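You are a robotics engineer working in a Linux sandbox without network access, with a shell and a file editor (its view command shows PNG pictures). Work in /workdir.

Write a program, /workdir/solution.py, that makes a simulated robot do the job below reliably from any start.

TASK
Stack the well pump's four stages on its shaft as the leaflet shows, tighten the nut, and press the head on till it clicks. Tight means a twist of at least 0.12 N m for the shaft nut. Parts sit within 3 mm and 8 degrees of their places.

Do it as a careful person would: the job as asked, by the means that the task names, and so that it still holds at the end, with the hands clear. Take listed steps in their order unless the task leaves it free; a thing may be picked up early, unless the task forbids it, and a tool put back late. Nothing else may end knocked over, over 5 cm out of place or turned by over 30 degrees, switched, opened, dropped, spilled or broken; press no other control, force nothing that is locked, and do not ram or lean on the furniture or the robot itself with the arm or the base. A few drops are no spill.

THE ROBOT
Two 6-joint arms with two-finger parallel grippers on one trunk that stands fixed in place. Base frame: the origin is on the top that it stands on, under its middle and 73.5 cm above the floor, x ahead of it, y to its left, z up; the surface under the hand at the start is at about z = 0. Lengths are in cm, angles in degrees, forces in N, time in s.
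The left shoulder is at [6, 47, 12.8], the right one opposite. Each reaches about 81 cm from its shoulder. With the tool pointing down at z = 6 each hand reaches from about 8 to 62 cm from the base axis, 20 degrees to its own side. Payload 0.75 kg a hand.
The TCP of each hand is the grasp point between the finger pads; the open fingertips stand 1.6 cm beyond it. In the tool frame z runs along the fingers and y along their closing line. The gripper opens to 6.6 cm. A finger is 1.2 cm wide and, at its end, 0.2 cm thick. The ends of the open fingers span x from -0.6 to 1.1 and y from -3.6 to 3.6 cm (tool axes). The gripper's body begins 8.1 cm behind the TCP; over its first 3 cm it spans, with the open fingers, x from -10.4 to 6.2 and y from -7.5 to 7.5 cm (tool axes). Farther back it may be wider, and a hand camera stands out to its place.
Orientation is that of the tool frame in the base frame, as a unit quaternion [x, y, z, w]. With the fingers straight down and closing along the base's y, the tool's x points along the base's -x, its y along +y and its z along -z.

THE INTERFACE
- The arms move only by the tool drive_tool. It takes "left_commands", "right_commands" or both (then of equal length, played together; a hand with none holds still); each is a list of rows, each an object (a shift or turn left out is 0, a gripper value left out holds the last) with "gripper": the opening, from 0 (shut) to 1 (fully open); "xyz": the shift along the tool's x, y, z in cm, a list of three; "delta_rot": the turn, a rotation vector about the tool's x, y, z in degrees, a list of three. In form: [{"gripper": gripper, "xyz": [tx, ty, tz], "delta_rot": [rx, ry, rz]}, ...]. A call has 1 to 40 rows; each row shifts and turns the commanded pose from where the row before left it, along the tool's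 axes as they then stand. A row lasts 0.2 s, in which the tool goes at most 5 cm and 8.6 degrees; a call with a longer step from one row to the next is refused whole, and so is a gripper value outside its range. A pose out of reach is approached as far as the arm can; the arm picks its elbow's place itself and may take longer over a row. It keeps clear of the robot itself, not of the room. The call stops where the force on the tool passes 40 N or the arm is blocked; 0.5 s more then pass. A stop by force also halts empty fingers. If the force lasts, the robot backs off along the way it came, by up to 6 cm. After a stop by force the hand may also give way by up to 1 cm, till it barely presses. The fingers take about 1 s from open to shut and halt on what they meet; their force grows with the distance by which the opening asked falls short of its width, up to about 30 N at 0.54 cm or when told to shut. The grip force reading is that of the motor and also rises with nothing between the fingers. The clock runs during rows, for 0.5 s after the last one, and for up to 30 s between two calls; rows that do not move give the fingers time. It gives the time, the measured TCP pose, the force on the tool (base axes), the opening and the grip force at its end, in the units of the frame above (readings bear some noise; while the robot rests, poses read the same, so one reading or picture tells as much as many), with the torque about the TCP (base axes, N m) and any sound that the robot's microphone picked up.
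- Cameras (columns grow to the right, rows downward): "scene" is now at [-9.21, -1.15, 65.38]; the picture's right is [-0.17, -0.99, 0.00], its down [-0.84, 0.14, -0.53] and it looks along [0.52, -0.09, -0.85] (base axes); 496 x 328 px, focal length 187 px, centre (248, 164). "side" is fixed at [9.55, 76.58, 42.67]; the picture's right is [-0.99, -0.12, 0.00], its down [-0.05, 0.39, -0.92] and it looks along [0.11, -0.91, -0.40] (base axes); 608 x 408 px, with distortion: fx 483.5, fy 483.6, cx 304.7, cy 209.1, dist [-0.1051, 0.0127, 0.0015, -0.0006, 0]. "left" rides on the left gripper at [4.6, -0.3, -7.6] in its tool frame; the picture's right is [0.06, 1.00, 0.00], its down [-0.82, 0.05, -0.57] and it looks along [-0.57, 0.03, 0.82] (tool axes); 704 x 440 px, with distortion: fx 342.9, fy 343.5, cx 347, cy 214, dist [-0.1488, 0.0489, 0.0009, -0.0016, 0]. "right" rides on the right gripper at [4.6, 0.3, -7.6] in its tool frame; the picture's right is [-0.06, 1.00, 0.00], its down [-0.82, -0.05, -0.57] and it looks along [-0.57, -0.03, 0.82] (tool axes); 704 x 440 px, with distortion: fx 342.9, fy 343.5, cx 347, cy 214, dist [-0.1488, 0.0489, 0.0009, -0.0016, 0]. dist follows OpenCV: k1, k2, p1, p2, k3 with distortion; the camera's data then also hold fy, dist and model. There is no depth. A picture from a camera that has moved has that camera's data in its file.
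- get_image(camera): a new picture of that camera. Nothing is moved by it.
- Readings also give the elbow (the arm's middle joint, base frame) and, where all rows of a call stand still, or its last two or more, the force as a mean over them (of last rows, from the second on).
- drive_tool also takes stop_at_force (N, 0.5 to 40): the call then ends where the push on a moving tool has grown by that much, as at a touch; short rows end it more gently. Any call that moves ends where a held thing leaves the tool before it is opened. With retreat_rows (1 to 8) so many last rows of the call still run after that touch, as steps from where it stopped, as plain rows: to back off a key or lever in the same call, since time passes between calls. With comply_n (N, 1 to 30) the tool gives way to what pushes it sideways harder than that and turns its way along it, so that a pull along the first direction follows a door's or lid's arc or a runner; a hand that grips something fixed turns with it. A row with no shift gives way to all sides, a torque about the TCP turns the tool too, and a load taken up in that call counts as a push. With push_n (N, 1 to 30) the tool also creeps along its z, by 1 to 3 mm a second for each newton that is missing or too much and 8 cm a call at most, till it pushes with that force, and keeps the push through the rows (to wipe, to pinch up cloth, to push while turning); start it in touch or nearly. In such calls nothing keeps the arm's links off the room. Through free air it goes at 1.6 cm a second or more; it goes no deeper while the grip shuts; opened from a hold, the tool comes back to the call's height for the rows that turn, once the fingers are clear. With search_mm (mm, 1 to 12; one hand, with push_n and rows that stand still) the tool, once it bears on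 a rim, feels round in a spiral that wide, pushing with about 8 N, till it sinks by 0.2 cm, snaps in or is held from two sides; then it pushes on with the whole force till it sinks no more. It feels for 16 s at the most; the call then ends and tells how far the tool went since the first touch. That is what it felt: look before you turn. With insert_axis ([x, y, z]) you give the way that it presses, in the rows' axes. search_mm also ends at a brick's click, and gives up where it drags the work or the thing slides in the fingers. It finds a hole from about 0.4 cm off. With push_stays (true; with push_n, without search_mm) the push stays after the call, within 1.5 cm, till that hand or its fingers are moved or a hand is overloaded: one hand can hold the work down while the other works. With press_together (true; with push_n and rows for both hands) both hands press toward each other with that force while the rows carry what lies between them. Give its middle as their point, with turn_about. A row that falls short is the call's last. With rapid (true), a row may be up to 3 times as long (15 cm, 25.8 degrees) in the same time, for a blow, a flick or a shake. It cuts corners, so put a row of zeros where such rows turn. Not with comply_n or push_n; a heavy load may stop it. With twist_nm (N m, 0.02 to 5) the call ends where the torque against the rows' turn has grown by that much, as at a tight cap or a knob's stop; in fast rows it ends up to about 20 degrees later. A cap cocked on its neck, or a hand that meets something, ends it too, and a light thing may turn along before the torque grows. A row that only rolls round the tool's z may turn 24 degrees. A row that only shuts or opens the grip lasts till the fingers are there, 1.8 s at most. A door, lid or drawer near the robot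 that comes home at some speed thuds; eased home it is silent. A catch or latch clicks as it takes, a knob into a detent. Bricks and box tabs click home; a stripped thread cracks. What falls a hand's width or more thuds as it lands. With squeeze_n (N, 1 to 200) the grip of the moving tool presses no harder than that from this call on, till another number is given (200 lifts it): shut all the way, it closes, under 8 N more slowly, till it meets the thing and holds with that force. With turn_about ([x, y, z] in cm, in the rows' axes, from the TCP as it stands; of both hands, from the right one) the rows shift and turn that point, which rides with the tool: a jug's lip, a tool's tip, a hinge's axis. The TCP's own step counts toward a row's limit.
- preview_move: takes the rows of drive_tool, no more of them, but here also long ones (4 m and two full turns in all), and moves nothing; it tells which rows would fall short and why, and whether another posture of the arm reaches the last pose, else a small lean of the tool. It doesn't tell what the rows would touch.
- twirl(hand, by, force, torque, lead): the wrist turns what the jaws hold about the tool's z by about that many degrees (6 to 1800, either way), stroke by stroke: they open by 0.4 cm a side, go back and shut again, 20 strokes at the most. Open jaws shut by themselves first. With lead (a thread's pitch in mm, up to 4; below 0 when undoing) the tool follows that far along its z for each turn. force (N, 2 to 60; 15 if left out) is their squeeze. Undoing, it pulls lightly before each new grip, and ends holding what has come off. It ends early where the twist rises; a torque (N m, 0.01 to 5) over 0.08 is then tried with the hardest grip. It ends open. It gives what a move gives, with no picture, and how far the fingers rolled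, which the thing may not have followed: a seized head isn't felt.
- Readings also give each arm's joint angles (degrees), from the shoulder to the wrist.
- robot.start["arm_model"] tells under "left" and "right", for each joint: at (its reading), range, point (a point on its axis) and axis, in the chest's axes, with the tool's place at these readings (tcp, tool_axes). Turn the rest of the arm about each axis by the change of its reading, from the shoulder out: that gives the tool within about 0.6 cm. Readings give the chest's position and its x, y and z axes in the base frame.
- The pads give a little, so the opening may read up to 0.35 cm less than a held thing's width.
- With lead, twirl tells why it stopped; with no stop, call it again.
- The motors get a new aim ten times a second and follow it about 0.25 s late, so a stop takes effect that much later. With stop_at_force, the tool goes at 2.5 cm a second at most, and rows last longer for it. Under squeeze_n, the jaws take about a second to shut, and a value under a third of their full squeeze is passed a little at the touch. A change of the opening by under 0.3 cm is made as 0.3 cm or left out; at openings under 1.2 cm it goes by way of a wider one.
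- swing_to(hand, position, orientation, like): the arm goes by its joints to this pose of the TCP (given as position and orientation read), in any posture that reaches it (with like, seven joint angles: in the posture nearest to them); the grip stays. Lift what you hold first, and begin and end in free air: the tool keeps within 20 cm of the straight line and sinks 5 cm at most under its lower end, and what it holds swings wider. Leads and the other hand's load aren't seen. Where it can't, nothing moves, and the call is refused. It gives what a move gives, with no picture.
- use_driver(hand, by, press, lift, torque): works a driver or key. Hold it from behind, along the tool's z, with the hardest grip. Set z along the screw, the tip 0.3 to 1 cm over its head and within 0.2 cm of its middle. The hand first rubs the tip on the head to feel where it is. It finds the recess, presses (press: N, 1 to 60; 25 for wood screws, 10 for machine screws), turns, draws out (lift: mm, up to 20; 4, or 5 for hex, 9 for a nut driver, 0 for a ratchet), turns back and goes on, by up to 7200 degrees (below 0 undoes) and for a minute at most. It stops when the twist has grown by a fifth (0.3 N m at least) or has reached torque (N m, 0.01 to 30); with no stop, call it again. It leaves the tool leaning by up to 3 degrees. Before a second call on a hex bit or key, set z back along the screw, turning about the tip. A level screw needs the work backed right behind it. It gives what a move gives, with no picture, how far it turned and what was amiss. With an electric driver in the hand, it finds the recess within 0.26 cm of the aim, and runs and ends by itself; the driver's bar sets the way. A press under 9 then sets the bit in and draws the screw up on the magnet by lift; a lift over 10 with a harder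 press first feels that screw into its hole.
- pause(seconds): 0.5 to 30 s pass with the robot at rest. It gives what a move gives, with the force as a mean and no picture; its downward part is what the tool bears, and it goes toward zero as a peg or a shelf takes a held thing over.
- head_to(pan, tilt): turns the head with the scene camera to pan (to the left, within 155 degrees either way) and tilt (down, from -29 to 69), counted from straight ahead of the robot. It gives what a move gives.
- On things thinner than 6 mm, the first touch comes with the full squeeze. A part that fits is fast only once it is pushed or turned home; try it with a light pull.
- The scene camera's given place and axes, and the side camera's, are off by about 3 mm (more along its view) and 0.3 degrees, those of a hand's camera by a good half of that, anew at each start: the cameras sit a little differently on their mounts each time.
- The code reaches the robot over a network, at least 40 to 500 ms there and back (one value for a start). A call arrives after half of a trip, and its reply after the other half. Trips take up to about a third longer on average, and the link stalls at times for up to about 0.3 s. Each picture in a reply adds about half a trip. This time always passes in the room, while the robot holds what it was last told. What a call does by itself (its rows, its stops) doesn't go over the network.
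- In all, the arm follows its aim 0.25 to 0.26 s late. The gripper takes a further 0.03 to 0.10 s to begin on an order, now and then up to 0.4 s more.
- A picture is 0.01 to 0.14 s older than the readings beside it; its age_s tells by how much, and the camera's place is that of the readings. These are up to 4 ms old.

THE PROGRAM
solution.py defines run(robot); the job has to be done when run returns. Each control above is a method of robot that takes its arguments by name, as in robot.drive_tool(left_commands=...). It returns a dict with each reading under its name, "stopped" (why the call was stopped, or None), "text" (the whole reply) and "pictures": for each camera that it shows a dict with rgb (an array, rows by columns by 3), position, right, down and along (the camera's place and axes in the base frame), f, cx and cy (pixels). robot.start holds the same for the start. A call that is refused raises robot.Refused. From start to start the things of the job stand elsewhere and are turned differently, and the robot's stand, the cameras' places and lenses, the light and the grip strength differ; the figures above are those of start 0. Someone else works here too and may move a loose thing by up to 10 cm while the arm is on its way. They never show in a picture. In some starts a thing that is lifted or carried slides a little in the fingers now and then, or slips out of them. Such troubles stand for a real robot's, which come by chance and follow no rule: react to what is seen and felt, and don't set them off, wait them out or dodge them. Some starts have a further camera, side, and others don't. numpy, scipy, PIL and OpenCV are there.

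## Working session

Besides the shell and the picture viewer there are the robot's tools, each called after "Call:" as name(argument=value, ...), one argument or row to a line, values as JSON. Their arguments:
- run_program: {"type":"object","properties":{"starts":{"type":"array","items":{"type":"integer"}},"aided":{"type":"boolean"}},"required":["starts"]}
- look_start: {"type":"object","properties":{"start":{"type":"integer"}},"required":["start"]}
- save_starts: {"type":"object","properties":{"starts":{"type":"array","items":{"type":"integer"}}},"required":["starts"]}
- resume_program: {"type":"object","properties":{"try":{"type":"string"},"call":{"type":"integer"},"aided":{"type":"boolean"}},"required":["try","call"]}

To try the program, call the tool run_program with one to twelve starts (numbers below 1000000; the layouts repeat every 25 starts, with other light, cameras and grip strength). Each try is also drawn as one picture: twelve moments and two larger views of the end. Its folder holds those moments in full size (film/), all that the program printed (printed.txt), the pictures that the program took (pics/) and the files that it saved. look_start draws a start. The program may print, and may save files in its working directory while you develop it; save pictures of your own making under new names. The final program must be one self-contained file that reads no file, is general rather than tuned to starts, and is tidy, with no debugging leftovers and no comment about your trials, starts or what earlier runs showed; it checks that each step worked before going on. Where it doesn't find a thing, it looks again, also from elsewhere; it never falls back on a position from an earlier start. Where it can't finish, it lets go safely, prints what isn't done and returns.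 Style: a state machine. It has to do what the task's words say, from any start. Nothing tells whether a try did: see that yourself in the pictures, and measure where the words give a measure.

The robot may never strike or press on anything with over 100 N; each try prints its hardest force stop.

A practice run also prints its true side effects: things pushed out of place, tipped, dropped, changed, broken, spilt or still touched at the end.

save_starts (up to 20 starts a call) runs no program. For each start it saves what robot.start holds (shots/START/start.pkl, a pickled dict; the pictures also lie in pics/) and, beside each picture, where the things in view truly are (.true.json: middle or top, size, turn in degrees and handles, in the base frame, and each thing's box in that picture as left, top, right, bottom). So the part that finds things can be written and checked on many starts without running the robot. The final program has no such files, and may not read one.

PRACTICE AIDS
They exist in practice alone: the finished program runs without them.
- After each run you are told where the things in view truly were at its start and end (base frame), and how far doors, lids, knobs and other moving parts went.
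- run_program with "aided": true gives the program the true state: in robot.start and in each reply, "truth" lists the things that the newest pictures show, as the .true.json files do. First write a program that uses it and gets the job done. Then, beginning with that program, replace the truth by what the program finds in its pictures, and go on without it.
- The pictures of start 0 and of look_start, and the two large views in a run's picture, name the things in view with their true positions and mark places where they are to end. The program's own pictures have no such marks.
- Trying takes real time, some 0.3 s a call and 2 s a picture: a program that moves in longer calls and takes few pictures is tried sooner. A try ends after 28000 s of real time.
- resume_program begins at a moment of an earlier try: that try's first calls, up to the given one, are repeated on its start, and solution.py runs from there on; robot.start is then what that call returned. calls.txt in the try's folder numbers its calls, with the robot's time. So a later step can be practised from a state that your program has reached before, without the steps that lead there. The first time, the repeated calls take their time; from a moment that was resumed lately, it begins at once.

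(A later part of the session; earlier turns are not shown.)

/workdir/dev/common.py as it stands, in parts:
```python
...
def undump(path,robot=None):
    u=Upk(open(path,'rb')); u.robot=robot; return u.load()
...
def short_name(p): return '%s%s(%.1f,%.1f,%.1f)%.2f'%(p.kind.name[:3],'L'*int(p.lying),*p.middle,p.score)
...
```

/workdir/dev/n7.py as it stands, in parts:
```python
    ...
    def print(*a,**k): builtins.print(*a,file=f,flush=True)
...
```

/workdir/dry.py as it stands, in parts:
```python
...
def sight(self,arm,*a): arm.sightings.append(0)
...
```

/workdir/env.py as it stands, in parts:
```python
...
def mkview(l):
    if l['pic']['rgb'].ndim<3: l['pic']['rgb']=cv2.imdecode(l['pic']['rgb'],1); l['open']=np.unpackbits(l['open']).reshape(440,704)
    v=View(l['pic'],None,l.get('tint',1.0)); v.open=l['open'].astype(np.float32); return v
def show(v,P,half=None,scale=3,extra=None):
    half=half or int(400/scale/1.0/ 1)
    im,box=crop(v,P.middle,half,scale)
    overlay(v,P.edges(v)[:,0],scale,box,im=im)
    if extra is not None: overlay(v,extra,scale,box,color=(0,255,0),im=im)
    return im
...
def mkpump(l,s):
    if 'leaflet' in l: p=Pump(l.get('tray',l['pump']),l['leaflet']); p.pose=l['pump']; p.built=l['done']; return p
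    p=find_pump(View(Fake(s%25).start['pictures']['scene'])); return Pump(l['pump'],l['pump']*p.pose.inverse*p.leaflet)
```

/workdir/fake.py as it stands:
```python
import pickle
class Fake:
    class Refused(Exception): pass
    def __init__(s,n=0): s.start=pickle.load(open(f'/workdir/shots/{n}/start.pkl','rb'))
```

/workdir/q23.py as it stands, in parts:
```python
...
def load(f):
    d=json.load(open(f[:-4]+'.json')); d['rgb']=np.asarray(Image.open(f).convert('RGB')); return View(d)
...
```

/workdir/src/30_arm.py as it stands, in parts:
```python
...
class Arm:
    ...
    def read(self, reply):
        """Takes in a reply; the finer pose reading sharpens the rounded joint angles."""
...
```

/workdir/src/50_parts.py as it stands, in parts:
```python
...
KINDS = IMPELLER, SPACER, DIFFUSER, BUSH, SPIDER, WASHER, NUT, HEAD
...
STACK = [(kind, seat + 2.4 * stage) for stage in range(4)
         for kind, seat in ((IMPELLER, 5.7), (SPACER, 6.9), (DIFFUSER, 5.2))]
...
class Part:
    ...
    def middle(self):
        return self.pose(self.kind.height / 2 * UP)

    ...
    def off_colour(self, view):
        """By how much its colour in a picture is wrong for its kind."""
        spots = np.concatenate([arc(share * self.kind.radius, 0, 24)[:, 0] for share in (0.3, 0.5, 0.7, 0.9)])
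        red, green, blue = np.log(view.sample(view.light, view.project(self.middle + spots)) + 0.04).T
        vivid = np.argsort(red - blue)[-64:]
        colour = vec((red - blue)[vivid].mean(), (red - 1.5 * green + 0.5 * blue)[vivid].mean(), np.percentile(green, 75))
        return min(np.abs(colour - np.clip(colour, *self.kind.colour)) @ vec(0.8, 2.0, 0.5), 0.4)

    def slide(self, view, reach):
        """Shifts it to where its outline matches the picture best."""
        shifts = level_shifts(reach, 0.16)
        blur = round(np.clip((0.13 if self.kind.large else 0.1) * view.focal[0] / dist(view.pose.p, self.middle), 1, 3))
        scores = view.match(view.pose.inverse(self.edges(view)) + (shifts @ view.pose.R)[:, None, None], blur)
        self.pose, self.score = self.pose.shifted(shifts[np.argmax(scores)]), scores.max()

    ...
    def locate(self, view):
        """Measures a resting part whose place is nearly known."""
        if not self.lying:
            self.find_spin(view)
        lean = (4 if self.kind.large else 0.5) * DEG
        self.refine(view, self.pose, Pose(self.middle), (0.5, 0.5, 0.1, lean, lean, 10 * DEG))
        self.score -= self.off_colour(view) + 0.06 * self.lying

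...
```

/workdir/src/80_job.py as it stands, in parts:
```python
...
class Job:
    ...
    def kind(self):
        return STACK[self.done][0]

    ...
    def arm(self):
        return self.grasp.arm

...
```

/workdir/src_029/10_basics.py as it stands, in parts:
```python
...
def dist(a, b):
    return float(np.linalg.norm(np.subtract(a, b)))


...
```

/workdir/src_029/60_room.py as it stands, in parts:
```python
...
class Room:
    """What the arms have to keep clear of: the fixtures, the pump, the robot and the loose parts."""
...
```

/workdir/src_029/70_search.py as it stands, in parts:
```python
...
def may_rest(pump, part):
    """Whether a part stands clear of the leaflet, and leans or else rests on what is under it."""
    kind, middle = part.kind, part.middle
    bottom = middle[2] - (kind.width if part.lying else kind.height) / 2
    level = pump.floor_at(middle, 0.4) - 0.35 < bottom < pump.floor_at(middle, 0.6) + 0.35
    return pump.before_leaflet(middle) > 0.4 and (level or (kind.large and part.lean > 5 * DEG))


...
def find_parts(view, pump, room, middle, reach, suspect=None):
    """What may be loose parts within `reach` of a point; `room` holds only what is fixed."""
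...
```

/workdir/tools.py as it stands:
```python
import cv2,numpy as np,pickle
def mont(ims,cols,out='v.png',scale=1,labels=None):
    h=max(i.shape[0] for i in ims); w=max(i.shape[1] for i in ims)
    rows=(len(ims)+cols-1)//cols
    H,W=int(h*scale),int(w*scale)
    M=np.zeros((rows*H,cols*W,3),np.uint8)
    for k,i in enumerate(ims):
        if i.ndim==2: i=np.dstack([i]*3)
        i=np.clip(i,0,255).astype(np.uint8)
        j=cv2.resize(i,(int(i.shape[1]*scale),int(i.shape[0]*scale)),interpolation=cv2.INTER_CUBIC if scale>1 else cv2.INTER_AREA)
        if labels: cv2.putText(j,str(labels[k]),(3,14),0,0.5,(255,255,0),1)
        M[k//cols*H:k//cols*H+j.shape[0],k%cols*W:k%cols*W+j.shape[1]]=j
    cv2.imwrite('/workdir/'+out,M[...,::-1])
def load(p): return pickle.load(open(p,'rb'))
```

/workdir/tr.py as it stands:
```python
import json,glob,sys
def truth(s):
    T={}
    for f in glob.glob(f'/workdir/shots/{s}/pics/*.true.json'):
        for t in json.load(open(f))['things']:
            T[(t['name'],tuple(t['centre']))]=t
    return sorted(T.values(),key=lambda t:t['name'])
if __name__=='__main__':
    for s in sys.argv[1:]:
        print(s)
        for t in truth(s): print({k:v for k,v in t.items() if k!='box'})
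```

```bash
cd /workdir && sed -n 300,570p src/80_job*; cat dev/common.py dev/f.py; cat dry.py
```

```text
            raise Trouble("the fingers missed it")
        self.failed_grasps.pop()
        grasp.held = arm.tool.inverse * (self.part.pose * kind.upended if grasp.upended else self.part.pose)
        grasp.held.p[1] = 0
        if self.at_shaft(self.held.p):
            self.lift_off_shaft()
        else:
            self.taken_at = arm.tool
            arm.glide(arm.tool.shifted(3 * UP))
        arm.trim()
        return self.carry

    def carry(self):
        self.axis = self.pump.pose.p
        self.make_way_for(self.arm)
        self.go(self.arm, self.tool_for(HOVER))
        return self.line_up

    # -- states: fitting a part

    def line_up(self):
        """Measures the part in the fingers and the shaft's tip in one picture."""
        arm = self.arm
        view = arm.look()
        self.part.pose = self.held
        self.part.locate_held(view, arm.tool)
        if not self.holding or self.part.score < 0.35:
            raise Trouble("it is not in the fingers as it was")
        self.grasp.held = arm.tool.inverse * self.part.pose
        self.axis = self.pump.find_tip(view, self.part)
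        return self.hang_washer if self.kind is WASHER else self.lower

    def lower(self):
        """Sets the part on the shaft; where it stalls, lifts it a little and tries again close by."""
        arm, centre, height = self.arm, self.axis, SHAFT_TOP + 0.5
        for shift, twist in TRIALS:
            self.axis, twist = centre + shift, twist * self.kind.keyed
            arm.glide(self.tool_for(height + 0.5, twist))
            arm.trim()
            arm.settle(self.tool_for(height, twist), self.grasp.held.p, 0.06, 0.25, 8 if height > SHAFT_TOP else 2)
            if self.descend(twist):
                return self.press if self.kind is HEAD else self.release
            height = self.held.p[2] + 0.35
        raise Trouble("it does not go down the shaft")

    def descend(self, twist):
        """Feels the part down the shaft in short steps; False if it stalls on the way."""
        kind, wiggled_at = self.kind, np.inf
        landing = LANDING.get(kind, self.seat)
        while True:
            start = self.held.p[2]
            goal = max(start - (1.0 if start > HEX_TOP - 0.8 else 2.0), landing - 1.0)
            while goal < start - 0.3 and self.arm.solve(self.tool_for(goal, twist)) is None:
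                goal += 0.2
            self.arm.glide(self.tool_for(goal, twist), pace=0.25)
            height = self.held.p[2]
            if height < landing - 0.65:
                raise Trouble("nothing is there to bear it")
            if goal + 0.35 < height < landing + (0.3 if kind in LANDING or wiggled_at < landing + 1 else 0.15):
                return True
            if start - height < 0.25:
                if kind in (SPACER, BUSH) and height < HEX_TOP - 0.3:
                    return True             # only the fingers cock it; let go, it slides home
                if height > wiggled_at - 0.3:
                    return False
                wiggled_at = height
                self.wiggle(twist)

    def wiggle(self, twist):
        """Bears down lightly on a widening spiral, twisting a keyed part to and fro."""
        height = self.held.p[2] - 0.6
        self.arm.glide(*[self.tool_for(height, twist + self.kind.keyed * a * np.sin(a) * 0.8 * DEG)
                         .shifted(0.03 * a * vec(np.cos(a), np.sin(a), 0)) for a in np.linspace(0, 4 * np.pi, 17)],
                       pace=0.12)

    def hang_washer(self):
        """Lands the washer aslant on the tip and draws it across, so that its hole catches."""
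        arm, upright = self.arm, self.tool_for(SHAFT_TOP)
        side = unit(upright.R[:, 1] * vec(1, 1, 0))

        def tool(rise, along, across, lean=WASHER_SLANT):
            washer = Pose(self.axis + (SHAFT_TOP + rise) * UP + along * np.cross(side, UP) + across * side,
                          rot(-lean * DEG * side) @ upright.R @ self.grasp.held.R)
            return washer * self.grasp.held.inverse
        for start, across in ((-0.32, 0), (-0.32, 0.13), (-0.32, -0.13), (-0.45, 0.04), (-0.15, -0.04)):
            arm.glide(tool(1.0, start, across))
            arm.trim()
            arm.settle(tool(0.45, start, across), self.grasp.held.p, 0.08, 0.15, tries=3)
            arm.glide(tool(-0.2, start, across), tool(-0.4, 0.15, across), tool(-0.8, 0, 0, 6), pace=0.06)
            if self.held.p[2] < SHAFT_TOP - 0.35:
                return self.release
        raise Trouble("it does not go over the tip")

    def press(self):
        """Pushes the head down harder and harder till it clicks."""
        arm, start = self.arm, self.arm.joints
        arm.heard = ""
        with suppress(Stopped):
            for push in PUSHES:
                if not arm.clicked:
                    arm.push(start, self.grasp.held(HEAD.grip * UP), self.force_on_shaft(*push))
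        self.fastened = arm.clicked
        return self.release

    def release(self):
        self.let_go()
        return self.check

    def check(self):
        """Looks, if need be from several sides, whether the part sits where it should."""
        kind, seat, seen = self.kind, self.seat, None
        for turn in (None, 25, -25):
            view = self.arm.look() if turn is None else self.look_at(self.arm, self.pump.at(seat / 2), turn, 15, 26, 15)
            if view is None:
                continue
            self.pump.follow(view, 1.5 if turn is None else 11, (kind.radius + 0.15, seat, seat + kind.height + 0.9))
            part = find_on_shaft(view, self.pump, kind, seat)
            if part is None:
                continue
            self.part = seen = part
            if kind is NUT and not self.fastened and part.pose.p[2] < LANDING[NUT] + 0.25:
                return self.torque_up if self.snug else self.tighten
            if part.pose.p[2] < seat + 0.25 and part.lean < (4 if kind.large else 8) * DEG:
                if self.fastened or kind not in LANDING:
                    return self.next_part
        if self.fastened and (kind is HEAD or seen is None or seen.pose.p[2] < seat + 0.5):
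            return self.next_part
        if seen is None:
            self.search_from = self.pump.pose.p
            return self.setback("it is not on the shaft", self.survey)
        return self.setback("it is not home", self.retake)

    def spanner(self, point, height):
        """An arm, and its poses above and on the nut, with a point of the tool on the shaft's axis.

        The fingers stand as upright as the arm's reach allows, on two flats, and rolled well back.
        """
        def tool(arm, heading, tilt, z):
            R = turn_onto(-UP, hand_axes(arm.bearing(self.axis), tilt * DEG)[:, 2]) @ hand_axes(heading, 0)
            return Pose(self.axis + z * UP - R @ point, R)
        for tilt in range(0, 15, 2):
            options = []
            for arm in self.arms:
                for heading in heading_of(self.part.pose.R[:, 0]) + DEG * np.arange(0, 360, 60):
                    poses = tool(arm, heading, tilt + 8 * bool(tilt), SHAFT_TOP + 2.2), tool(arm, heading, tilt, height)
                    above, on = [arm.solve(pose) for pose in poses]
                    if above is not None and on is not None:
                        options.append((abs(on[5] + STROKE / 2) + (arm is not self.arm), arm, *poses))
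            if options:
                return min(options, key=lambda option: option[0])[1:]
        raise Trouble("the nut cannot be reached from above")

    def straddle_nut(self, point, height):
        """Sets the open fingers on both sides of the nut; returns the tool's pose there."""
        self.axis = self.pump.pose.p
        arm, above, tool = self.spanner(point, height)
        self.grasp = replace(self.grasp, arm=arm)
        self.make_way_for(arm)
        self.go(arm, above, NUT_FREE + 1)
        arm.glide(tool, pace=0.2, jaws=NUT_FREE + 0.5)
        arm.trim()
        arm.settle(tool, point, 0.08, 0.15, tries=4)
        return tool

    def tighten(self):
        """Runs the nut down in light strokes till it seats."""
        point = PAD * UP
        tool = self.straddle_nut(point, self.part.pose.p[2] + 0.5)
        for _ in range(13):
            self.snug = not self.arm.roll(STROKE, 1.0, NUT_LIGHT, twist=0.1)
            if self.snug:
                return self.release
            self.arm.roll(-STROKE, 1.0, NUT_FREE)
            tool = tool.shifted(-min(0.08, tool(point)[2] - self.seat - 0.4) * UP)
            self.arm.settle(tool, point, 0.15, 0.25, tries=2)
        raise Trouble("it does not seat")

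    def torque_up(self):
        """Takes the nut with the full grip, holds the pump down by it and turns it till it is tight.

        The first pull drags the stack round, so the nut is eased off to unwind it and pulled once more.
        """
        self.straddle_nut(PAD, self.seat + 0.45)
        arm, down = self.arm, self.force_on_shaft(0, 0, 10)
        arm.set_jaws(0, still=1)
        arm.push(arm.joints, PAD, down)
        self.snug = not arm.roll(STROKE / 2, 0.3, 0, twist=NUT_TWIST - 0.01 * self.setbacks)
        self.fastened = self.snug and self.eased
        if self.snug and not self.eased:
            arm.push(arm.joints, PAD, down)
            arm.roll(-22 * DEG, 0.05, 0)
            self.eased = True
        self.let_go()
        return self.check if self.snug else self.setback("it is not tight yet", self.check)

    def next_part(self):
        if self.kind is HEAD:
            return self.finish
        self.pump.built = self.done = self.done + 1
        self.setbacks, self.fastened, self.grasp, self.failed_grasps = 0, False, None, []
        if self.kind is HEAD:
            self.find_pump_again()          # tightening the nut may have turned it
        return self.choose

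    def finish(self):
        print("The pump is assembled.")
        self.make_way_for(None)

    # -- states: putting things right

    def recover(self):
        """Goes on according to where the part in work is now."""
        if self.search_from is None:
            return self.clear_view
        if self.grasp is None:
            return self.survey
        arm = self.arm
        arm.follow([arm.joints], still=2)
        at_shaft = self.at_shaft(arm.tool(PAD))
        if self.holding:
            if at_shaft:
                self.lift_off_shaft()
                self.find_pump_again()
            return self.carry if self.setbacks % 3 else self.put_back
        self.search_from = arm.tool(PAD)
        self.forget(self.part)
        self.let_go()
        return self.check if at_shaft or self.at_shaft(self.part.pose.p) else self.survey

    def retake(self):
        """Prepares to lift a part that has stuck on the shaft and to fit it afresh."""
        self.fastened = self.snug = False
        if self.kind is NUT and self.part.pose.p[2] < LANDING[NUT] + 0.25:
            return self.tighten
        _, grasp = self.plan(self.part, self.arms, self.arm.tool)
        if grasp is None:
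            raise Trouble("it cannot be taken off again")
        self.grasp = grasp
        self.make_way_for(self.arm)
        self.go(self.arm, stood_back(grasp.tool_on(self.part)), JAW)
        return self.pick

    def put_back(self):
        """Sets the part down where it was taken, to take it afresh."""
        self.make_way_for(self.arm)
        self.go(self.arm, self.taken_at.shifted(3 * UP))
        self.arm.glide(self.taken_at, pace=0.2)
        self.let_go()
        self.search_from = self.taken_at(PAD)
        return self.survey

    def give_up(self):
        print("Not done: " + ", ".join(kind.name for kind, _ in STACK[self.done:]) + ".")
        if self.grasp and self.holding:
            if self.at_shaft(self.held.p):
                self.lift_off_shaft()
            self.put_back()
        elif self.grasp:
            self.let_go()
        if self.pump:
            self.make_way_for(None)


def run(robot):
    job = Job(robot)
    state = job.clear_view
    while state:
        state = job.advance(state)


import pickle, time, io, traceback, os
np.set_printoptions(suppress=True, linewidth=200)
KINDS_T={'stage impeller':IMPELLER,'steel spacer':SPACER,'stage diffuser':DIFFUSER,'bronze bush':BUSH,'bearing spider':SPIDER,'shaft washer':WASHER,'shaft nut':NUT}
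class Proxy:
    def __init__(s,robot,n=0,start=None):
        s._r=robot; s.n=n; s.start=start or robot.start; s.Refused=robot.Refused; s.last=robot.start
    def __getattr__(s,name):
        f=getattr(s._r,name)
        def g(**k):
            s.n+=1
            r=f(**k); s.last=r
            t=r.get('text','')
            if r.get('stopped') or 'short' in t or r.get('sound') or 'sound' in t or 'hear' in t: print('   !call',s.n,name,r.get('stopped'),'|',t[:130].replace('\n',' '),'|',[l for l in t.split('\n') if 'sound' in l or 'hear' in l or 'short' in l][:3])
            return r
        return g
class Pk(pickle.Pickler):
    def persistent_id(s,o):
        if isinstance(o,Proxy) or type(o).__name__=='Fake': return 'robot'
        if isinstance(o,Kind): return 'g:'+o.name.upper()
        if isinstance(o,type) and globals().get(o.__name__) is o and o.__module__==Job.__module__: return 'g:'+o.__name__
class Upk(pickle.Unpickler):
    def persistent_load(s,i): return s.robot if i=='robot' else globals()[i[2:]]
def dump(o,path):
    with open(path,'wb') as f: Pk(f).dump(o)
def undump(path,robot=None):
    u=Upk(open(path,'rb')); u.robot=robot; return u.load()
LOG=[]; NOW={}
_look=Arm.look
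def look(self):
    v=_look(self); j=NOW.get('job')
    LOG.append(dict(state=NOW.get('state'),done=j.done,n=self.robot.n,side=self.side,joints=v.joints,opening=v.opening,errors=self.errors.copy(),open=v.open>0,
        pic=dict(rgb=v.rgb,f=v.focal[0],fy=v.focal[1],cx=v.centre[0],cy=v.centre[1],dist=v.lens,position=v.pose.p,right=v.pose.R[:,0],down=v.pose.R[:,1],along=v.pose.R[:,2]),
        tint=self.tint,tool=self.tool,pump=j.pump.pose,tray=j.pump.tray,leaflet=j.pump.leaflet,part=j.part and Part(j.part.kind,j.part.pose),held=j.grasp and j.grasp.held,truth=self.reply.get('truth')))
    return v
Arm.look=look
def true_parts(T):
    parts=[]
    for t in T:
        k=KINDS_T.get(t['name'],HEAD); c=np.array(t['centre']); tilt=t['tilt']
        R=rot_z(t['yaw']*DEG)
        if 60<tilt<120: R=rot_y(-np.pi/2)
        elif 3<tilt<60: R=rot_y(tilt*DEG*np.sign(c[0]-35))@R
        parts.append(Part(k,Pose(c-R[:,2]*k.height/2,R)))
    return parts
def near_truth(job,p):
    T=[t for t in job.robot.last.get('truth') or [] if KINDS_T.get(t['name'],HEAD) is job.part.kind]
    if not T: return ''
    t=min(T,key=lambda t:dist(t['centre'],p)); return f"truth {t['centre']} yaw {t['yaw']} tilt {t['tilt']}"
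def report(job,name,nxt):
    P=job.part; g=job.grasp
    if name=='survey': print('   ',' '.join('%s%s(%.1f,%.1f,%.1f)%.2f'%(p.kind.name[:3],'L'*int(p.lying),*p.middle,p.score) for p in job.loose),'looks',sum(l['state']=='survey' for l in LOG))
    if name=='calibrate': print('   pump',job.pump.pose.p.round(2),[(len(a.sightings),(a.errors[:6]/DEG).round(1),a.errors[6:9].round(1)) for a in job.arms])
    if not g or not P: return
    if name in ('inspect','line_up','check'):
        print('  ',P.kind.name,g.arm.side,'mid',P.middle.round(2),'yaw %.0f lean %.1f sc %.2f'%(heading_of(P.pose.R[:,0])/DEG,P.lean/DEG,P.score),
              'tooltilt %.0f'%(np.arctan2(-g.held.R[0,2],-g.held.R[2,2])/DEG), *(('axis',(job.axis-job.pump.pose.p).round(2),'pad',g.held.inverse(PAD).round(2)) if name=='line_up' else ('rise %.2f'%(P.pose.p[2]-job.seat),) if name=='check' else ()))
    if name=='pick': print('   open',job.arm.opening,'force',job.arm.reply[job.arm.side+'_finger_force'],'pad in part',g.held.inverse(PAD).round(2))
def spy(cls,name,after):
    f=getattr(cls,name)
    def g(self,*a,**k):
        try: return f(self,*a,**k)
        finally: after(self,*a,**k)
    g.__name__=name; setattr(cls,name,g)
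def foot(): j=NOW['job']; return (j.held.p-j.axis).round(2)
spy(Arm,'glide',lambda s,*a,**k: NOW['state'] in('lower','hang_washer') and print('    %s'%('g' if len(a)<4 else 'WIGGLE'),foot(),s.opening))
spy(Arm,'push',lambda s,q,p,f: print('    push',f.round(1),foot(),'lean %.1f'%(np.arccos(NOW['job'].held.axis[2])/DEG),s.heard))
_rest=Arm.rest
def rest(s):
    if NOW.get('state')!='clear_view': print('    before rest: M',s.reply[s.side+'_moment'],'F',s.reply[s.side+'_ft_force'],'q5 %.1f'%(s.joints[5]/DEG),s.opening)
    _rest(s)
Arm.rest=rest
spy(Arm,'roll',lambda s,a,*r,**k: print('    tw %.2f %.2f q5 %.0f'%(s.twist,s.opening,s.joints[5]/DEG),(s.tool(PAD)-NOW['job'].axis).round(2)) if 0<a<0.2 else a>0 and print('    roll',(s.tool(PAD*UP)-NOW['job'].axis).round(2),'q5 %.0f'%(s.joints[5]/DEG),s.opening,s.reply[s.side+'_finger_force'],s.reply[s.side+'_moment']))
_follow=Pump.follow
def follow(s,view,reach,cover=None):
    ok=_follow(s,view,reach,cover); o=s.pose.offset_from(s.tray); print('    follow',reach,ok,o[:2].round(2),'yaw %.1f'%(o[5]/DEG)); return ok
Pump.follow=follow
_examine=Job.examine
def short_name(p): return '%s%s(%.1f,%.1f,%.1f)%.2f'%(p.kind.name[:3],'L'*int(p.lying),*p.middle,p.score)
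def examine(s,view,part):
    a=short_name(part); r=_examine(s,view,part); print('    examine',a,'->',*map(short_name,r),'' if view else 'NO VIEW'); return r
Job.examine=examine
def dev_loop(job,state,stop=lambda job,name:False):
    NOW['job']=job; t0=time.time(); short=[]; _sb=Job.setback
    def sb(s,why,then): short.append('%d%s/%s: %s'%(s.done,s.kind.name[:3],NOW['state'],str(why)[:70])); return _sb(s,why,then)
    Job.setback=sb
    try:
        while state:
            name=state.__name__; NOW['state']=name
            for a in job.arms: a.reply={k:v for k,v in a.reply.items() if k!='pictures'}
            if name in('choose','lower','hang_washer','tighten','torque_up','recover','survey','pick'): dump((job,name,job.robot.n),'ck_%04d_%s_%d.pkl'%(job.robot.n,name,job.done))
            if stop(job,name): break
            print('[%d] t=%.0f real=%.0f %s %d'%(job.robot.n,job.robot.last.get('t',0),time.time()-t0,name,job.done))
            state=job.advance(state); report(job,name,state)
    except Exception: print(traceback.format_exc()[-900:])
    for l in LOG: l['pic']['rgb']=cv2.imencode('.png',l['pic']['rgb'])[1]; l['open']=np.packbits(l['open'])
    dump(LOG,'log.pkl'); print('END done',job.done,'real %.0f'%(time.time()-t0),short)
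def resume(robot,path):
    px=Proxy(robot); job,name,n=undump(path,px); px.n=n; job.robot=px
    return job,getattr(job,name)
def run(robot):
    global print
    import builtins
    f=open('log.txt','w')
    def print(*a,**k):
        builtins.print(*a,file=f,flush=True)
        if a and a[0]=='END done': builtins.print(*[str(x)[:300] for x in a])
    job=Job(Proxy(robot)); dev_loop(job,job.clear_view)
"""kinematic dry run: arms follow exactly; vision stubbed"""
exec(open('/workdir/env.py').read())
class Dry(Fake):
    def __init__(s,n):
        Fake.__init__(s,n); s.t=0; s.n=0; s.last=s.start; s.strokes=0
def dry_drive(self,aims,jaws=None,**o):
    last=self.chain(self.aim)[2]; job=self.robot.job
    for a in aims:
        p=self.chain(a)[2]; d=p.offset_from(last); last=p
        assert np.linalg.norm(d[:3])<=5 and (np.linalg.norm(d[3:])<=8.6*DEG or NOW['state'] in('tighten','torque_up')),('long row',d)
    roll=np.abs(aims[-1]-self.aim)[:5].max()<1e-9 and len(aims)>3 and abs(aims[-1]-self.aim)[5]>0.5
    if roll: self.joints=self.joints+(aims[-1]-self.aim); self.target=self.joints
    else: self.joints=self.target.copy()
    self.aim=aims[-1].copy()
    self.robot.t+=0.5+0.2*len(aims); self.robot.n+=1
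    if jaws is not None: self.opening=max(np.ravel(jaws)[-1],job.kind.width-0.2)
    if NOW['state']=='press': self.heard='snap'
    self.twist=0.3
    if NOW['state']=='lower' and job.held.p[2]<LANDING.get(job.kind,job.seat): self.joints=self.solve(job.tool_for(LANDING.get(job.kind,job.seat)),-1)
    if 'twist_nm' in o:
        self.robot.strokes+=1
        if self.robot.strokes>7: raise Stopped('torque')
    return self.reply
Arm.drive=dry_drive
Arm.rest=lambda self:None
def dry_look(self):
    self.robot.pics+=1; v=View(self.robot.start['pictures'][self.side],self.camera_at(self.joints)); v.joints,v.opening=self.joints,self.opening; self.mask_fingers(v); return v
Arm.look=dry_look
def ok(self,*a): self.score=0.9
Part.locate=Part.locate_held=Part.refine=Part.slide=ok
Pump.find_tip=lambda self,*a:self.pose.p
def sight(self,arm,*a): arm.sightings.append(0)
Pump.sight=sight
def ff(self,v): self.finger_fit=1
Arm.find_fingers=ff
Pump.follow=lambda *a,**k:True
def find_parts(view,pump,room,middle,reach,suspect=None):
    if suspect: return [suspect]
    return [Part(p.kind,p.pose,0.7) for p in TRUE if dist(p.middle,view.pose.p)<42 and dist(p.middle[:2],middle[:2])<reach and view.shows(view.project(p.pose(p.kind.cloud()))).mean()>0.75]
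def find_on_shaft(view,pump,kind,seat): return Part(kind,Pose(pump.at(17.7 if kind is NUT and not job.fastened else seat)))
import builtins
if __name__=='__main__':
  for s in map(int,sys.argv[1:]):
    TRUE=true_parts(truth(s))
    if s==2:
        for p in TRUE:
            if p.lying: m=p.middle; R=rot_y(np.pi/2)@rot_z(np.pi/2); p.pose=Pose(m-0.6*R[:,2],R); print(m)
    if 1:pass
    pass; y0=Y0[s%25]; R=Dry(s); R.pics=0; job=Job(R); R.job=NOW["job"]=job; t0=time.time()
    if not any(p.kind is HEAD for p in TRUE): TRUE.append(Part(HEAD,Pose(vec(35.2+18,y0-28,0.6)) if s in(10,11) else Pose(vec(35.2+12,y0-38,1.2))))
    p=find_pump(View(R.start['pictures']['scene'])); P=Pose(vec(35.2,y0,0)); job.pump=Pump(P,P*p.pose.inverse*p.leaflet)
    Job.seek_pump=lambda self:self.calibrate
    state=job.clear_view; out=[]; _p=builtins.print; print=lambda *a,**k:None
    while state:
        if state.__name__=='choose' and not job.known(job.kind): out.append(job.kind.name[:3]+':none'); state=job.next_part; continue
        try:
            name=NOW['state']=state.__name__; n=R.pics; sb=job.setbacks; state=state()
            if name=='survey': out.append(f'survey{R.pics-n}({len(job.loose)}/{len(TRUE)})'+str([(p.kind.name,p.middle.round(1)) for p in TRUE if all(dist(p.middle,q.middle)>.1 for q in job.loose)]))
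            if name=='pick': g=job.grasp; out.append(f"{job.kind.name[:1]}{g.arm.side[0]}{np.arctan2(-g.held.R[0,2],-g.held.R[2,2])/DEG:.0f}")
            if name=='tighten': out.append('T%s%.0f'%(job.arm.side[0],np.arccos(-job.arm.tool.axis[2])/DEG))
            if job.setbacks>sb: raise Trouble('setback')
        except Trouble as t:
            out.append(f'!!{name}:{job.kind.name}:{t}{job.part.middle.round(1)}'); state=job.next_part
    print=_p; print(s,y0,' '.join(out),'sim %.0f calls %d pics %d cpu %.0f'%(R.t,R.n,R.pics,time.time()-t0),flush=True)
```

```bash
cd /workdir && python3 - <<'E'
s=open('dry.py').read()
s=s.replace("def sight(self,arm,*a): arm.sightings.append(0)\n","def sight(self,arm,*a): arm.sightings.append(0); return True\nPump.plate_tint=lambda *a:np.ones(3)\n")
open('dry.py','w').write(s)
E
cat env.py; cat q19.py; ls runs | tail -15; OMP_NUM_THREADS=1 python3 dry.py 0 6 2>&1 | grep -v "follow\|examine" | tail -5
```

```text
import sys,glob
exec(''.join(open(f).read() for f in sorted(glob.glob('/workdir/src/*.py'))))
exec(open('/workdir/dev/common.py').read())
from fake import Fake
from tools import *; from dbg import *
def mkview(l):
    if l['pic']['rgb'].ndim<3: l['pic']['rgb']=cv2.imdecode(l['pic']['rgb'],1); l['open']=np.unpackbits(l['open']).reshape(440,704)
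    v=View(l['pic'],None,l.get('tint',1.0)); v.open=l['open'].astype(np.float32); return v
def show(v,P,half=None,scale=3,extra=None):
    half=half or int(400/scale/1.0/ 1)
    im,box=crop(v,P.middle,half,scale)
    overlay(v,P.edges(v)[:,0],scale,box,im=im)
    if extra is not None: overlay(v,extra,scale,box,color=(0,255,0),im=im)
    return im
from tr import truth
import collections
Y0={s:y for y,ss in {-15:(14,22),-10:(0,1,2,3,5,7,9,17,20,21,23,24),-5:(16,),0:(4,8,10,11,12,13,15,18),5:(6,19)}.items() for s in ss}
def all_truth(LL,s):
    T={}
    for t in [t for l in LL for t in l['truth'] or []]:
        if t['name'] in KINDS_T or t['name']=='discharge head': T[t['name'],tuple(np.round(t['centre']))]=t
    P=true_parts(T.values()); off=LL[-1].get('tray',LL[-1]['pump'])*Pose(-vec(35.2,Y0[s%25],0))
    for p in P: p.pose=off*p.pose
    return P
R0=Fake(0); arms=[Arm(R0,'right'),Arm(R0,'left')]
def mkpump(l,s):
    if 'leaflet' in l: p=Pump(l.get('tray',l['pump']),l['leaflet']); p.pose=l['pump']; p.built=l['done']; return p
    p=find_pump(View(Fake(s%25).start['pictures']['scene'])); return Pump(l['pump'],l['pump']*p.pose.inverse*p.leaflet)
exec(open('/workdir/env.py').read())
from PIL import Image
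L=undump('runs/029_start208/log.pkl')
ls=[l for l in L if l['state']=='inspect' and l['done']==7][:3]
ims=[]
for l in ls:
    v=mkview(l); P=l['part']; im=v.rgb.copy()
    for p in v.project(P.edges(v)[:,0]): cv2.circle(im,tuple(int(x) for x in p),1,(255,0,0),-1)
    ims.append(im)
    pump=mkpump(l,208); Q=Part(P.kind,P.pose); Q.slide(v,1.0); s=Q.score; Q.locate(v); print(l['n'],P.middle.round(2),Q.middle.round(2),s,Q.score,Q.off_colour(v),may_rest(pump,Q))
sc=np.asarray(Image.open('runs/029_start206/pics/007_scene.png').convert('RGB').resize((704,440)))
Image.fromarray(np.concatenate([np.concatenate(ims[:2],1),np.concatenate([ims[2],sc],1)],0)).save('v.png')
026_start101
027_start101
028_start101
029_start202
029_start204
029_start205
029_start206
029_start208
029_start212
029_start213
029_start215
029_start217
029_start219
029_start221
029_start222
0 -10 survey26(17/17)[] ir36 sr32 dl36 ir32 sr10 dr16 ir16 sl36 dr10 ir32 sl36 dr-0 br36 sr16 wl32 nr16 Tr0 hr16 sim 770 calls 381 pics 93 cpu 21
6 5 survey26(17/17)[] ir36 sl32 dl36 il22 sl16 dl28 il16 sl16 dr28 il16 sl28 dr28 bl36 sr32 wl10 nl16 Tl0 hr32 sim 784 calls 383 pics 93 cpu 22
```

```bash
cd /workdir && cat q26.py | head -40; python3 -c "
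import pickle;d=pickle.load(open('col.pkl','rb'));print(type(d), [type(x) for x in d] if not isinstance(d,dict) else list(d.items())[:2])" | cut -c1-600
```

```text
exec(open('/workdir/env.py').read())
import multiprocessing as mp, re
COL={r:ref for r,ref,_ in pickle.load(open('col.pkl','rb'))}
def f(r):
    L=undump(r); out=[]; s=int(re.search(r'start(\d+)',r).group(1))
    for l in L:
        if l['state']=='check':
            p=COL[r][l['side']][1]; l['tint']=p/p.mean(); d=l['done']
            for dd in (d,d+1):
                if dd>16: continue
                v=mkview(l); pump=mkpump(l,s); pump.built=d; k,seat=STACK[d]
                pump.follow(v,1.5,(k.radius+.15,seat,seat+k.height+.9)); k,seat=STACK[dd]
                SC.clear(); P=find_on_shaft(v,pump,k,seat); out.append((k.name,dd==d,P.score if P else SC[0][0],SC[0][1],r[5:17],l['n']))
    return out
SC=[]; _oc=Part.off_colour
def oc(s,v): o=_oc(s,v); SC.append((s.score-o*(3 if s.kind is WASHER else 1),o)); return o
Part.off_colour=oc
with mp.Pool(2) as p: R=sum(p.map(f,[r for r in COL if COL[r] and '023' not in r],1),[])
for k in KINDS:
    for pres in (True,False):
        x=sorted([o for o in R if o[0]==k.name and o[1]==pres],key=lambda o:o[2]*(1 if pres else -1))
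        print(k.name,pres,len(x),'med %.2f'%np.median([o[2] for o in x]),[('%.2f %.2f'%o[2:4],o[4][-3:],o[5]) for o in x[:4]])
<class 'list'> [<class 'tuple'>, <class 'tuple'>, <class 'tuple'>, <class 'tuple'>, <class 'tuple'>, <class 'tuple'>, <class 'tuple'>, <class 'tuple'>, <class 'tuple'>, <class 'tuple'>, <class 'tuple'>, <class 'tuple'>, <class 'tuple'>, <class 'tuple'>, <class 'tuple'>, <class 'tuple'>, <class 'tuple'>, <class 'tuple'>, <class 'tuple'>, <class 'tuple'>, <class 'tuple'>, <class 'tuple'>, <class 'tuple'>, <class 'tuple'>, <class 'tuple'>, <class 'tuple'>, <class 'tuple'>, <class 'tuple'>, <class 'tuple'>, <class 'tuple'>, <class 'tuple'>, <class 'tuple'>]
```

```bash
cd /workdir && cat > q27.py <<'E'
exec(open('/workdir/env.py').read())
import multiprocessing as mp, re
COL={r:ref for r,ref,_ in pickle.load(open('col.pkl','rb'))}
def f(r):
    L=undump(r); out=[]; s=int(re.search(r'start(\d+)',r).group(1))
    for i,l in enumerate(L):
        if l['state']=='inspect' and not l['part'].kind.large:
            p=COL[r][l['side']][1]; l['tint']=p/p.mean(); d=l['done']
            v=mkview(l); pump=mkpump(l,s); k=STACK[d][0]; P=Part(l['part'].kind,l['part'].pose); m=P.middle
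            F=[q for q in find_parts(v,pump,Room(pump,arms,[]),m,8,P) if dist(q.middle,m)<2.5]
            nxt=[x['state'] for x in L[i+1:i+4] if x['state']!='inspect'][:1]
            out.append((k.name,[(q.kind.name,round(float(q.score),2),round(float(q.off_colour(v)),2)) for q in F],r[5:17],l['n'],nxt))
    return out
rs=[r for r in COL if COL[r] and ('029' in r or '024' in r)]
with mp.Pool(2) as p: R=sum(p.map(f,rs,1),[])
for k in KINDS:
    x=[o for o in R if o[0]==k.name]
    if not x: continue
    good=sorted([o for o in x if o[1] and o[1][0][0]==k.name],key=lambda o:o[1][0][1]); bad=[o for o in x if o not in good]
    print('RES',k.name,len(x),'med',np.median([o[1][0][1] for o in good]),[(o[1][0][1:],o[2][-3:],o[3]) for o in good[:5]])
    for o in bad: print('RES   BAD',o)
E
time OMP_NUM_THREADS=1 python3 q27.py 2>&1 | grep "RES\|Error\|line" | cut -c1-300 | tail -50
```

```text
RES spacer 101 med 0.58 [((0.38, 0.0), '103', 359), ((0.42, 0.09), '208', 274), ((0.43, 0.0), '101', 281), ((0.44, 0.0), '120', 373), ((0.44, 0.1), '208', 270)]
RES   BAD ('spacer', [], '024_start101', 122, ['survey'])
RES   BAD ('spacer', [], '024_start103', 353, ['survey'])
RES   BAD ('spacer', [], '024_start120', 367, ['survey'])
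RES   BAD ('spacer', [], '024_start123', 128, ['line_up'])
RES   BAD ('spacer', [], '024_start123', 354, ['survey'])
RES   BAD ('spacer', [], '029_start205', 336, ['line_up'])
RES bush 23 med 0.73 [((0.56, 0.0), '114', 450), ((0.66, 0.0), '101', 398), ((0.66, 0.0), '109', 430), ((0.68, 0.0), '123', 401), ((0.69, 0.0), '202', 411)]
RES washer 25 med 0.72 [((0.62, 0.0), '101', 450), ((0.62, 0.0), '109', 477), ((0.66, 0.0), '213', 442), ((0.66, 0.0), '221', 428), ((0.69, 0.0), '204', 411)]
RES nut 21 med 0.685 [((0.61, 0.0), '111', 463), ((0.63, 0.0), '221', 457), ((0.65, 0.0), '120', 504), ((0.67, 0.0), '107', 481), ((0.67, 0.0), '202', 479)]
RES   BAD ('nut', [('spacer', 0.7, 0.03)], '024_start123', 470, ['line_up'])
real	1m12.159s
user	2m17.116s
sys	0m1.014s
```

```bash
cd /workdir && cat > q28.py <<'E'
exec(open('/workdir/env.py').read())
from PIL import Image
COL={r:ref for r,ref,_ in pickle.load(open('col.pkl','rb'))}
ims=[]
for r,n,s in (('024_start123',128,123),('029_start205',336,205),('024_start123',470,123)):
    r='runs/%s/log.pkl'%r; L=undump(r)
    for l in L:
        if l['n']==n and l['state']=='inspect':
            p=COL[r][l['side']][1]; l['tint']=p/p.mean(); v=mkview(l); pump=mkpump(l,s)
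            P=Part(l['part'].kind,l['part'].pose); m=P.middle
            a=show(v,P,50,4)
            P.slide(v,1.0); s0=P.score; P.locate(v); print('RES',n,P.kind.name,m.round(2),P.middle.round(2),P.lying,'%.2f %.2f %.2f'%(s0,P.score,P.off_colour(v)),may_rest(pump,P),l['tint'].round(2))
            F=find_parts(mkview(l),pump,Room(pump,arms,[]),m,8,Part(l['part'].kind,l['part'].pose)); print('RES',[short_name(q) for q in F])
            ims.append(np.concatenate([np.asarray(a)[:400,:400],np.asarray(show(v,P,50,4))[:400,:400]],0))
Image.fromarray(np.concatenate(ims,1)).save('v.png')
E
python3 q28.py 2>&1 | grep -v follow | tail -20; grep -n -A6 "^\[33[0-9]\]" runs/029_start205/log.txt | head -30
```

```text
RES 128 spacer [ 46.85 -15.54   1.94] [ 46.82 -15.57   1.94] False 0.09 0.04 0.00 True [0.97 1.02 1.01]
RES ['spa(51.4,-21.7,1.9)0.70', 'spaL(53.4,-14.3,0.8)0.51']
RES 336 spacer [39.33 24.63  1.81] [38.64 24.07  1.8 ] False 0.08 0.05 0.00 True [0.99 1.01 1.  ]
RES ['spa(37.1,30.1,1.6)0.58']
RES 470 nut [ 16.08 -33.19   0.66] [ 16.09 -33.19   0.55] True 0.60 0.38 0.21 True [0.97 1.02 1.01]
RES ['spaL(16.1,-33.4,0.8)0.70']
249:[332] t=572 real=1395 check 9
250-    follow 1.5 True [-0.03  0.06] yaw -0.0
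251-   impeller right mid [35.93 -9.1  13.38] yaw 7 lean 0.4 sc 0.77 tooltilt 15 rise -0.12
252:[333] t=0 real=1397 next_part 9
253:[333] t=0 real=1397 choose 10
254:[334] t=577 real=1406 inspect 10
255-    examine spa(39.3,24.6,1.8)0.90 -> 
256-Step 11, spacer: it is not where it was
257-   spacer left mid [38.64 24.07  1.8 ] yaw 0 lean 0.0 sc 0.05 tooltilt 36
258:[336] t=0 real=1417 survey 10
259-    spi(47.9,-27.2,2.6)0.76 hea(37.9,-41.2,3.2)0.74 dif(16.9,-32.4,1.4)0.62 nut(23.7,-15.7,2.0)0.91 bus(16.1,23.3,0.7)0.89 was(32.5,22.2,2.1)0.92 spa(37.1,30.1,1.6)0.58 bus(52.7,7.1,0.8)0.57 looks 27
260:[336] t=0 real=1417 choose 10
261:[336] t=0 real=1419 inspect 10
262-    examine spa(37.1,30.1,1.6)0.58 -> spa(37.1,30.2,1.6)0.56 
263-   spacer left mid [37.15 30.17  1.56] yaw -1 lean 0.3 sc 0.56 tooltilt 36
264:[338] t=0 real=1432 pick 10
265-   open 1.49 force 28.9 pad in part [0.21 0.21 0.87]
266-[343] t=595 real=1451 carry 10
267-[344] t=602 real=1471 line_up 10
268-   spacer left mid [35.89 -8.85 21.42] yaw -104 lean 2.0 sc 0.64 tooltilt 34 axis [ 0.03 -0.03  0.  ] pad [0.27 0.26 0.73]
269-[345] t=0 real=1474 lower 10
270-    g [ 0.01  0.05 19.22] 1.49
```

View /workdir/v.png

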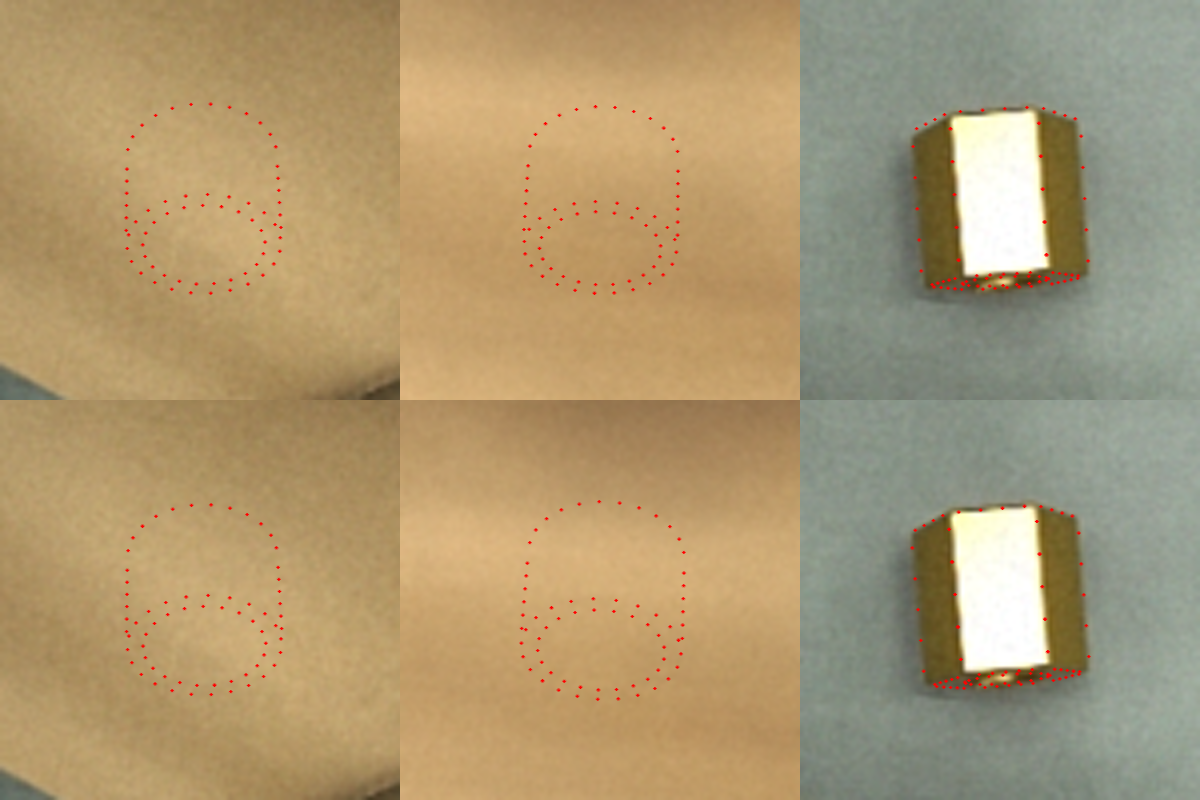

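```bash
cd /workdir && for f in q21.py q22.py q23.py; do echo "## $f"; cat $f; done | cut -c1-260
```

```text
## q21.py
import pickle,numpy as np,collections
COL={r:ref for r,ref,_ in pickle.load(open('col.pkl','rb'))}
R=pickle.load(open('col2.pkl','rb'))
D=collections.defaultdict(list)
for r,side,k,sc,d,ly,c,n in R:
        p=COL[r][side][1]; g=p.mean()/p
        red,green,blue=np.log(c*g+0.04).T; s=red-blue; vivid=np.argsort(s)[-64:]
        D[k,d>22].append([s[vivid].mean(),(red-1.5*green+.5*blue)[vivid].mean(),np.percentile(green,75)])
np.set_printoptions(precision=2,suppress=True,linewidth=200)
for k,v in sorted(D.items()):
    v=np.array(v); print(k,len(v),*np.percentile(v,[0,3,15,50,97,100],axis=0).T)
## q22.py
exec(open('/workdir/env.py').read())
import multiprocessing as mp, re
def raw(P,view):
    spots = np.concatenate([arc(share * P.kind.radius, 0, 24)[:, 0] for share in (0.3, 0.5, 0.7, 0.9)])
    return view.sample(view.light, view.project(P.middle + spots))
COL={r:ref for r,ref,_ in pickle.load(open('col.pkl','rb'))}
def f(r):
    L=undump(r); out=[]; parts=[]
    for l in L:
        if l['state']=='inspect':
            v=mkview(l); P=Part(l['part'].kind,l['part'].pose); P.slide(v,1.0); P.locate(v); oc=P.off_colour(v)
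            if P.score+oc>0.45 and not any(dist(P.middle,q.middle)<1 for q in parts): parts.append(P); out.append((r,l['side'],P.kind.name,P.score+oc,dist(v.pose.p,P.middle),P.lying,raw(P,v),l['n']))
    for l in L:
        if l['state']=='survey' and l['done']==0:
            v=mkview(l)
            for q in parts:
                d=dist(v.pose.p,q.middle)
                if d<42 and v.shows(v.project(q.pose(q.kind.cloud()))).all():
                    P=Part(q.kind,q.pose); P.slide(v,0.4); P.locate(v); oc=P.off_colour(v)
                    if P.score+oc>0.35 and dist(P.middle,q.middle)<0.5: out.append((r,l['side'],P.kind.name,P.score+oc,d,P.lying,raw(P,v),l['n']))
    return out
with mp.Pool(2) as p: R=sum(p.map(f,[r for r in COL if COL[r]],1),[])
pickle.dump(R,open('col2.pkl','wb'))
## q23.py
exec(open('/workdir/env.py').read())
import json,re
from PIL import Image
def load(f):
    d=json.load(open(f[:-4]+'.json')); d['rgb']=np.asarray(Image.open(f).convert('RGB')); return View(d)
if __name__=='__main__':
  print(open('runs/029_start206/pics/007_scene.json').read()[:500])
  cell=.25; xs, ys = np.arange(8, 64, cell), np.arange(-75, 75, cell)
  grid = np.stack([*np.meshgrid(xs, ys), np.full((len(ys), len(xs)), TRAY_TOP)], -1)
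  for f in sorted(glob.glob('runs/02[349]_*/pics/007_scene.png'))+sorted(glob.glob('shots/*/pics/000_scene.png')):
    s=int(re.search(r'(?:start|shots/)(\d+)',f).group(1)); v=load(f); P=Pose(vec(35.2,Y0[s%25],0))
    def col(pts): a=np.log(np.median(v.sample(v.rgb,v.project(P(pts))),0)+8.); return '%.2f %.2f'%(a[0]-a[2],a[1])
    print(s,'wood',col(arc(11,1.2,80)[:,0]),'plate',col(arc(4.6,2.3,80)[:,0]),'table',col(line((-22,-20,0),(-22,20,0),40)[:,0]),end=' | ')
```

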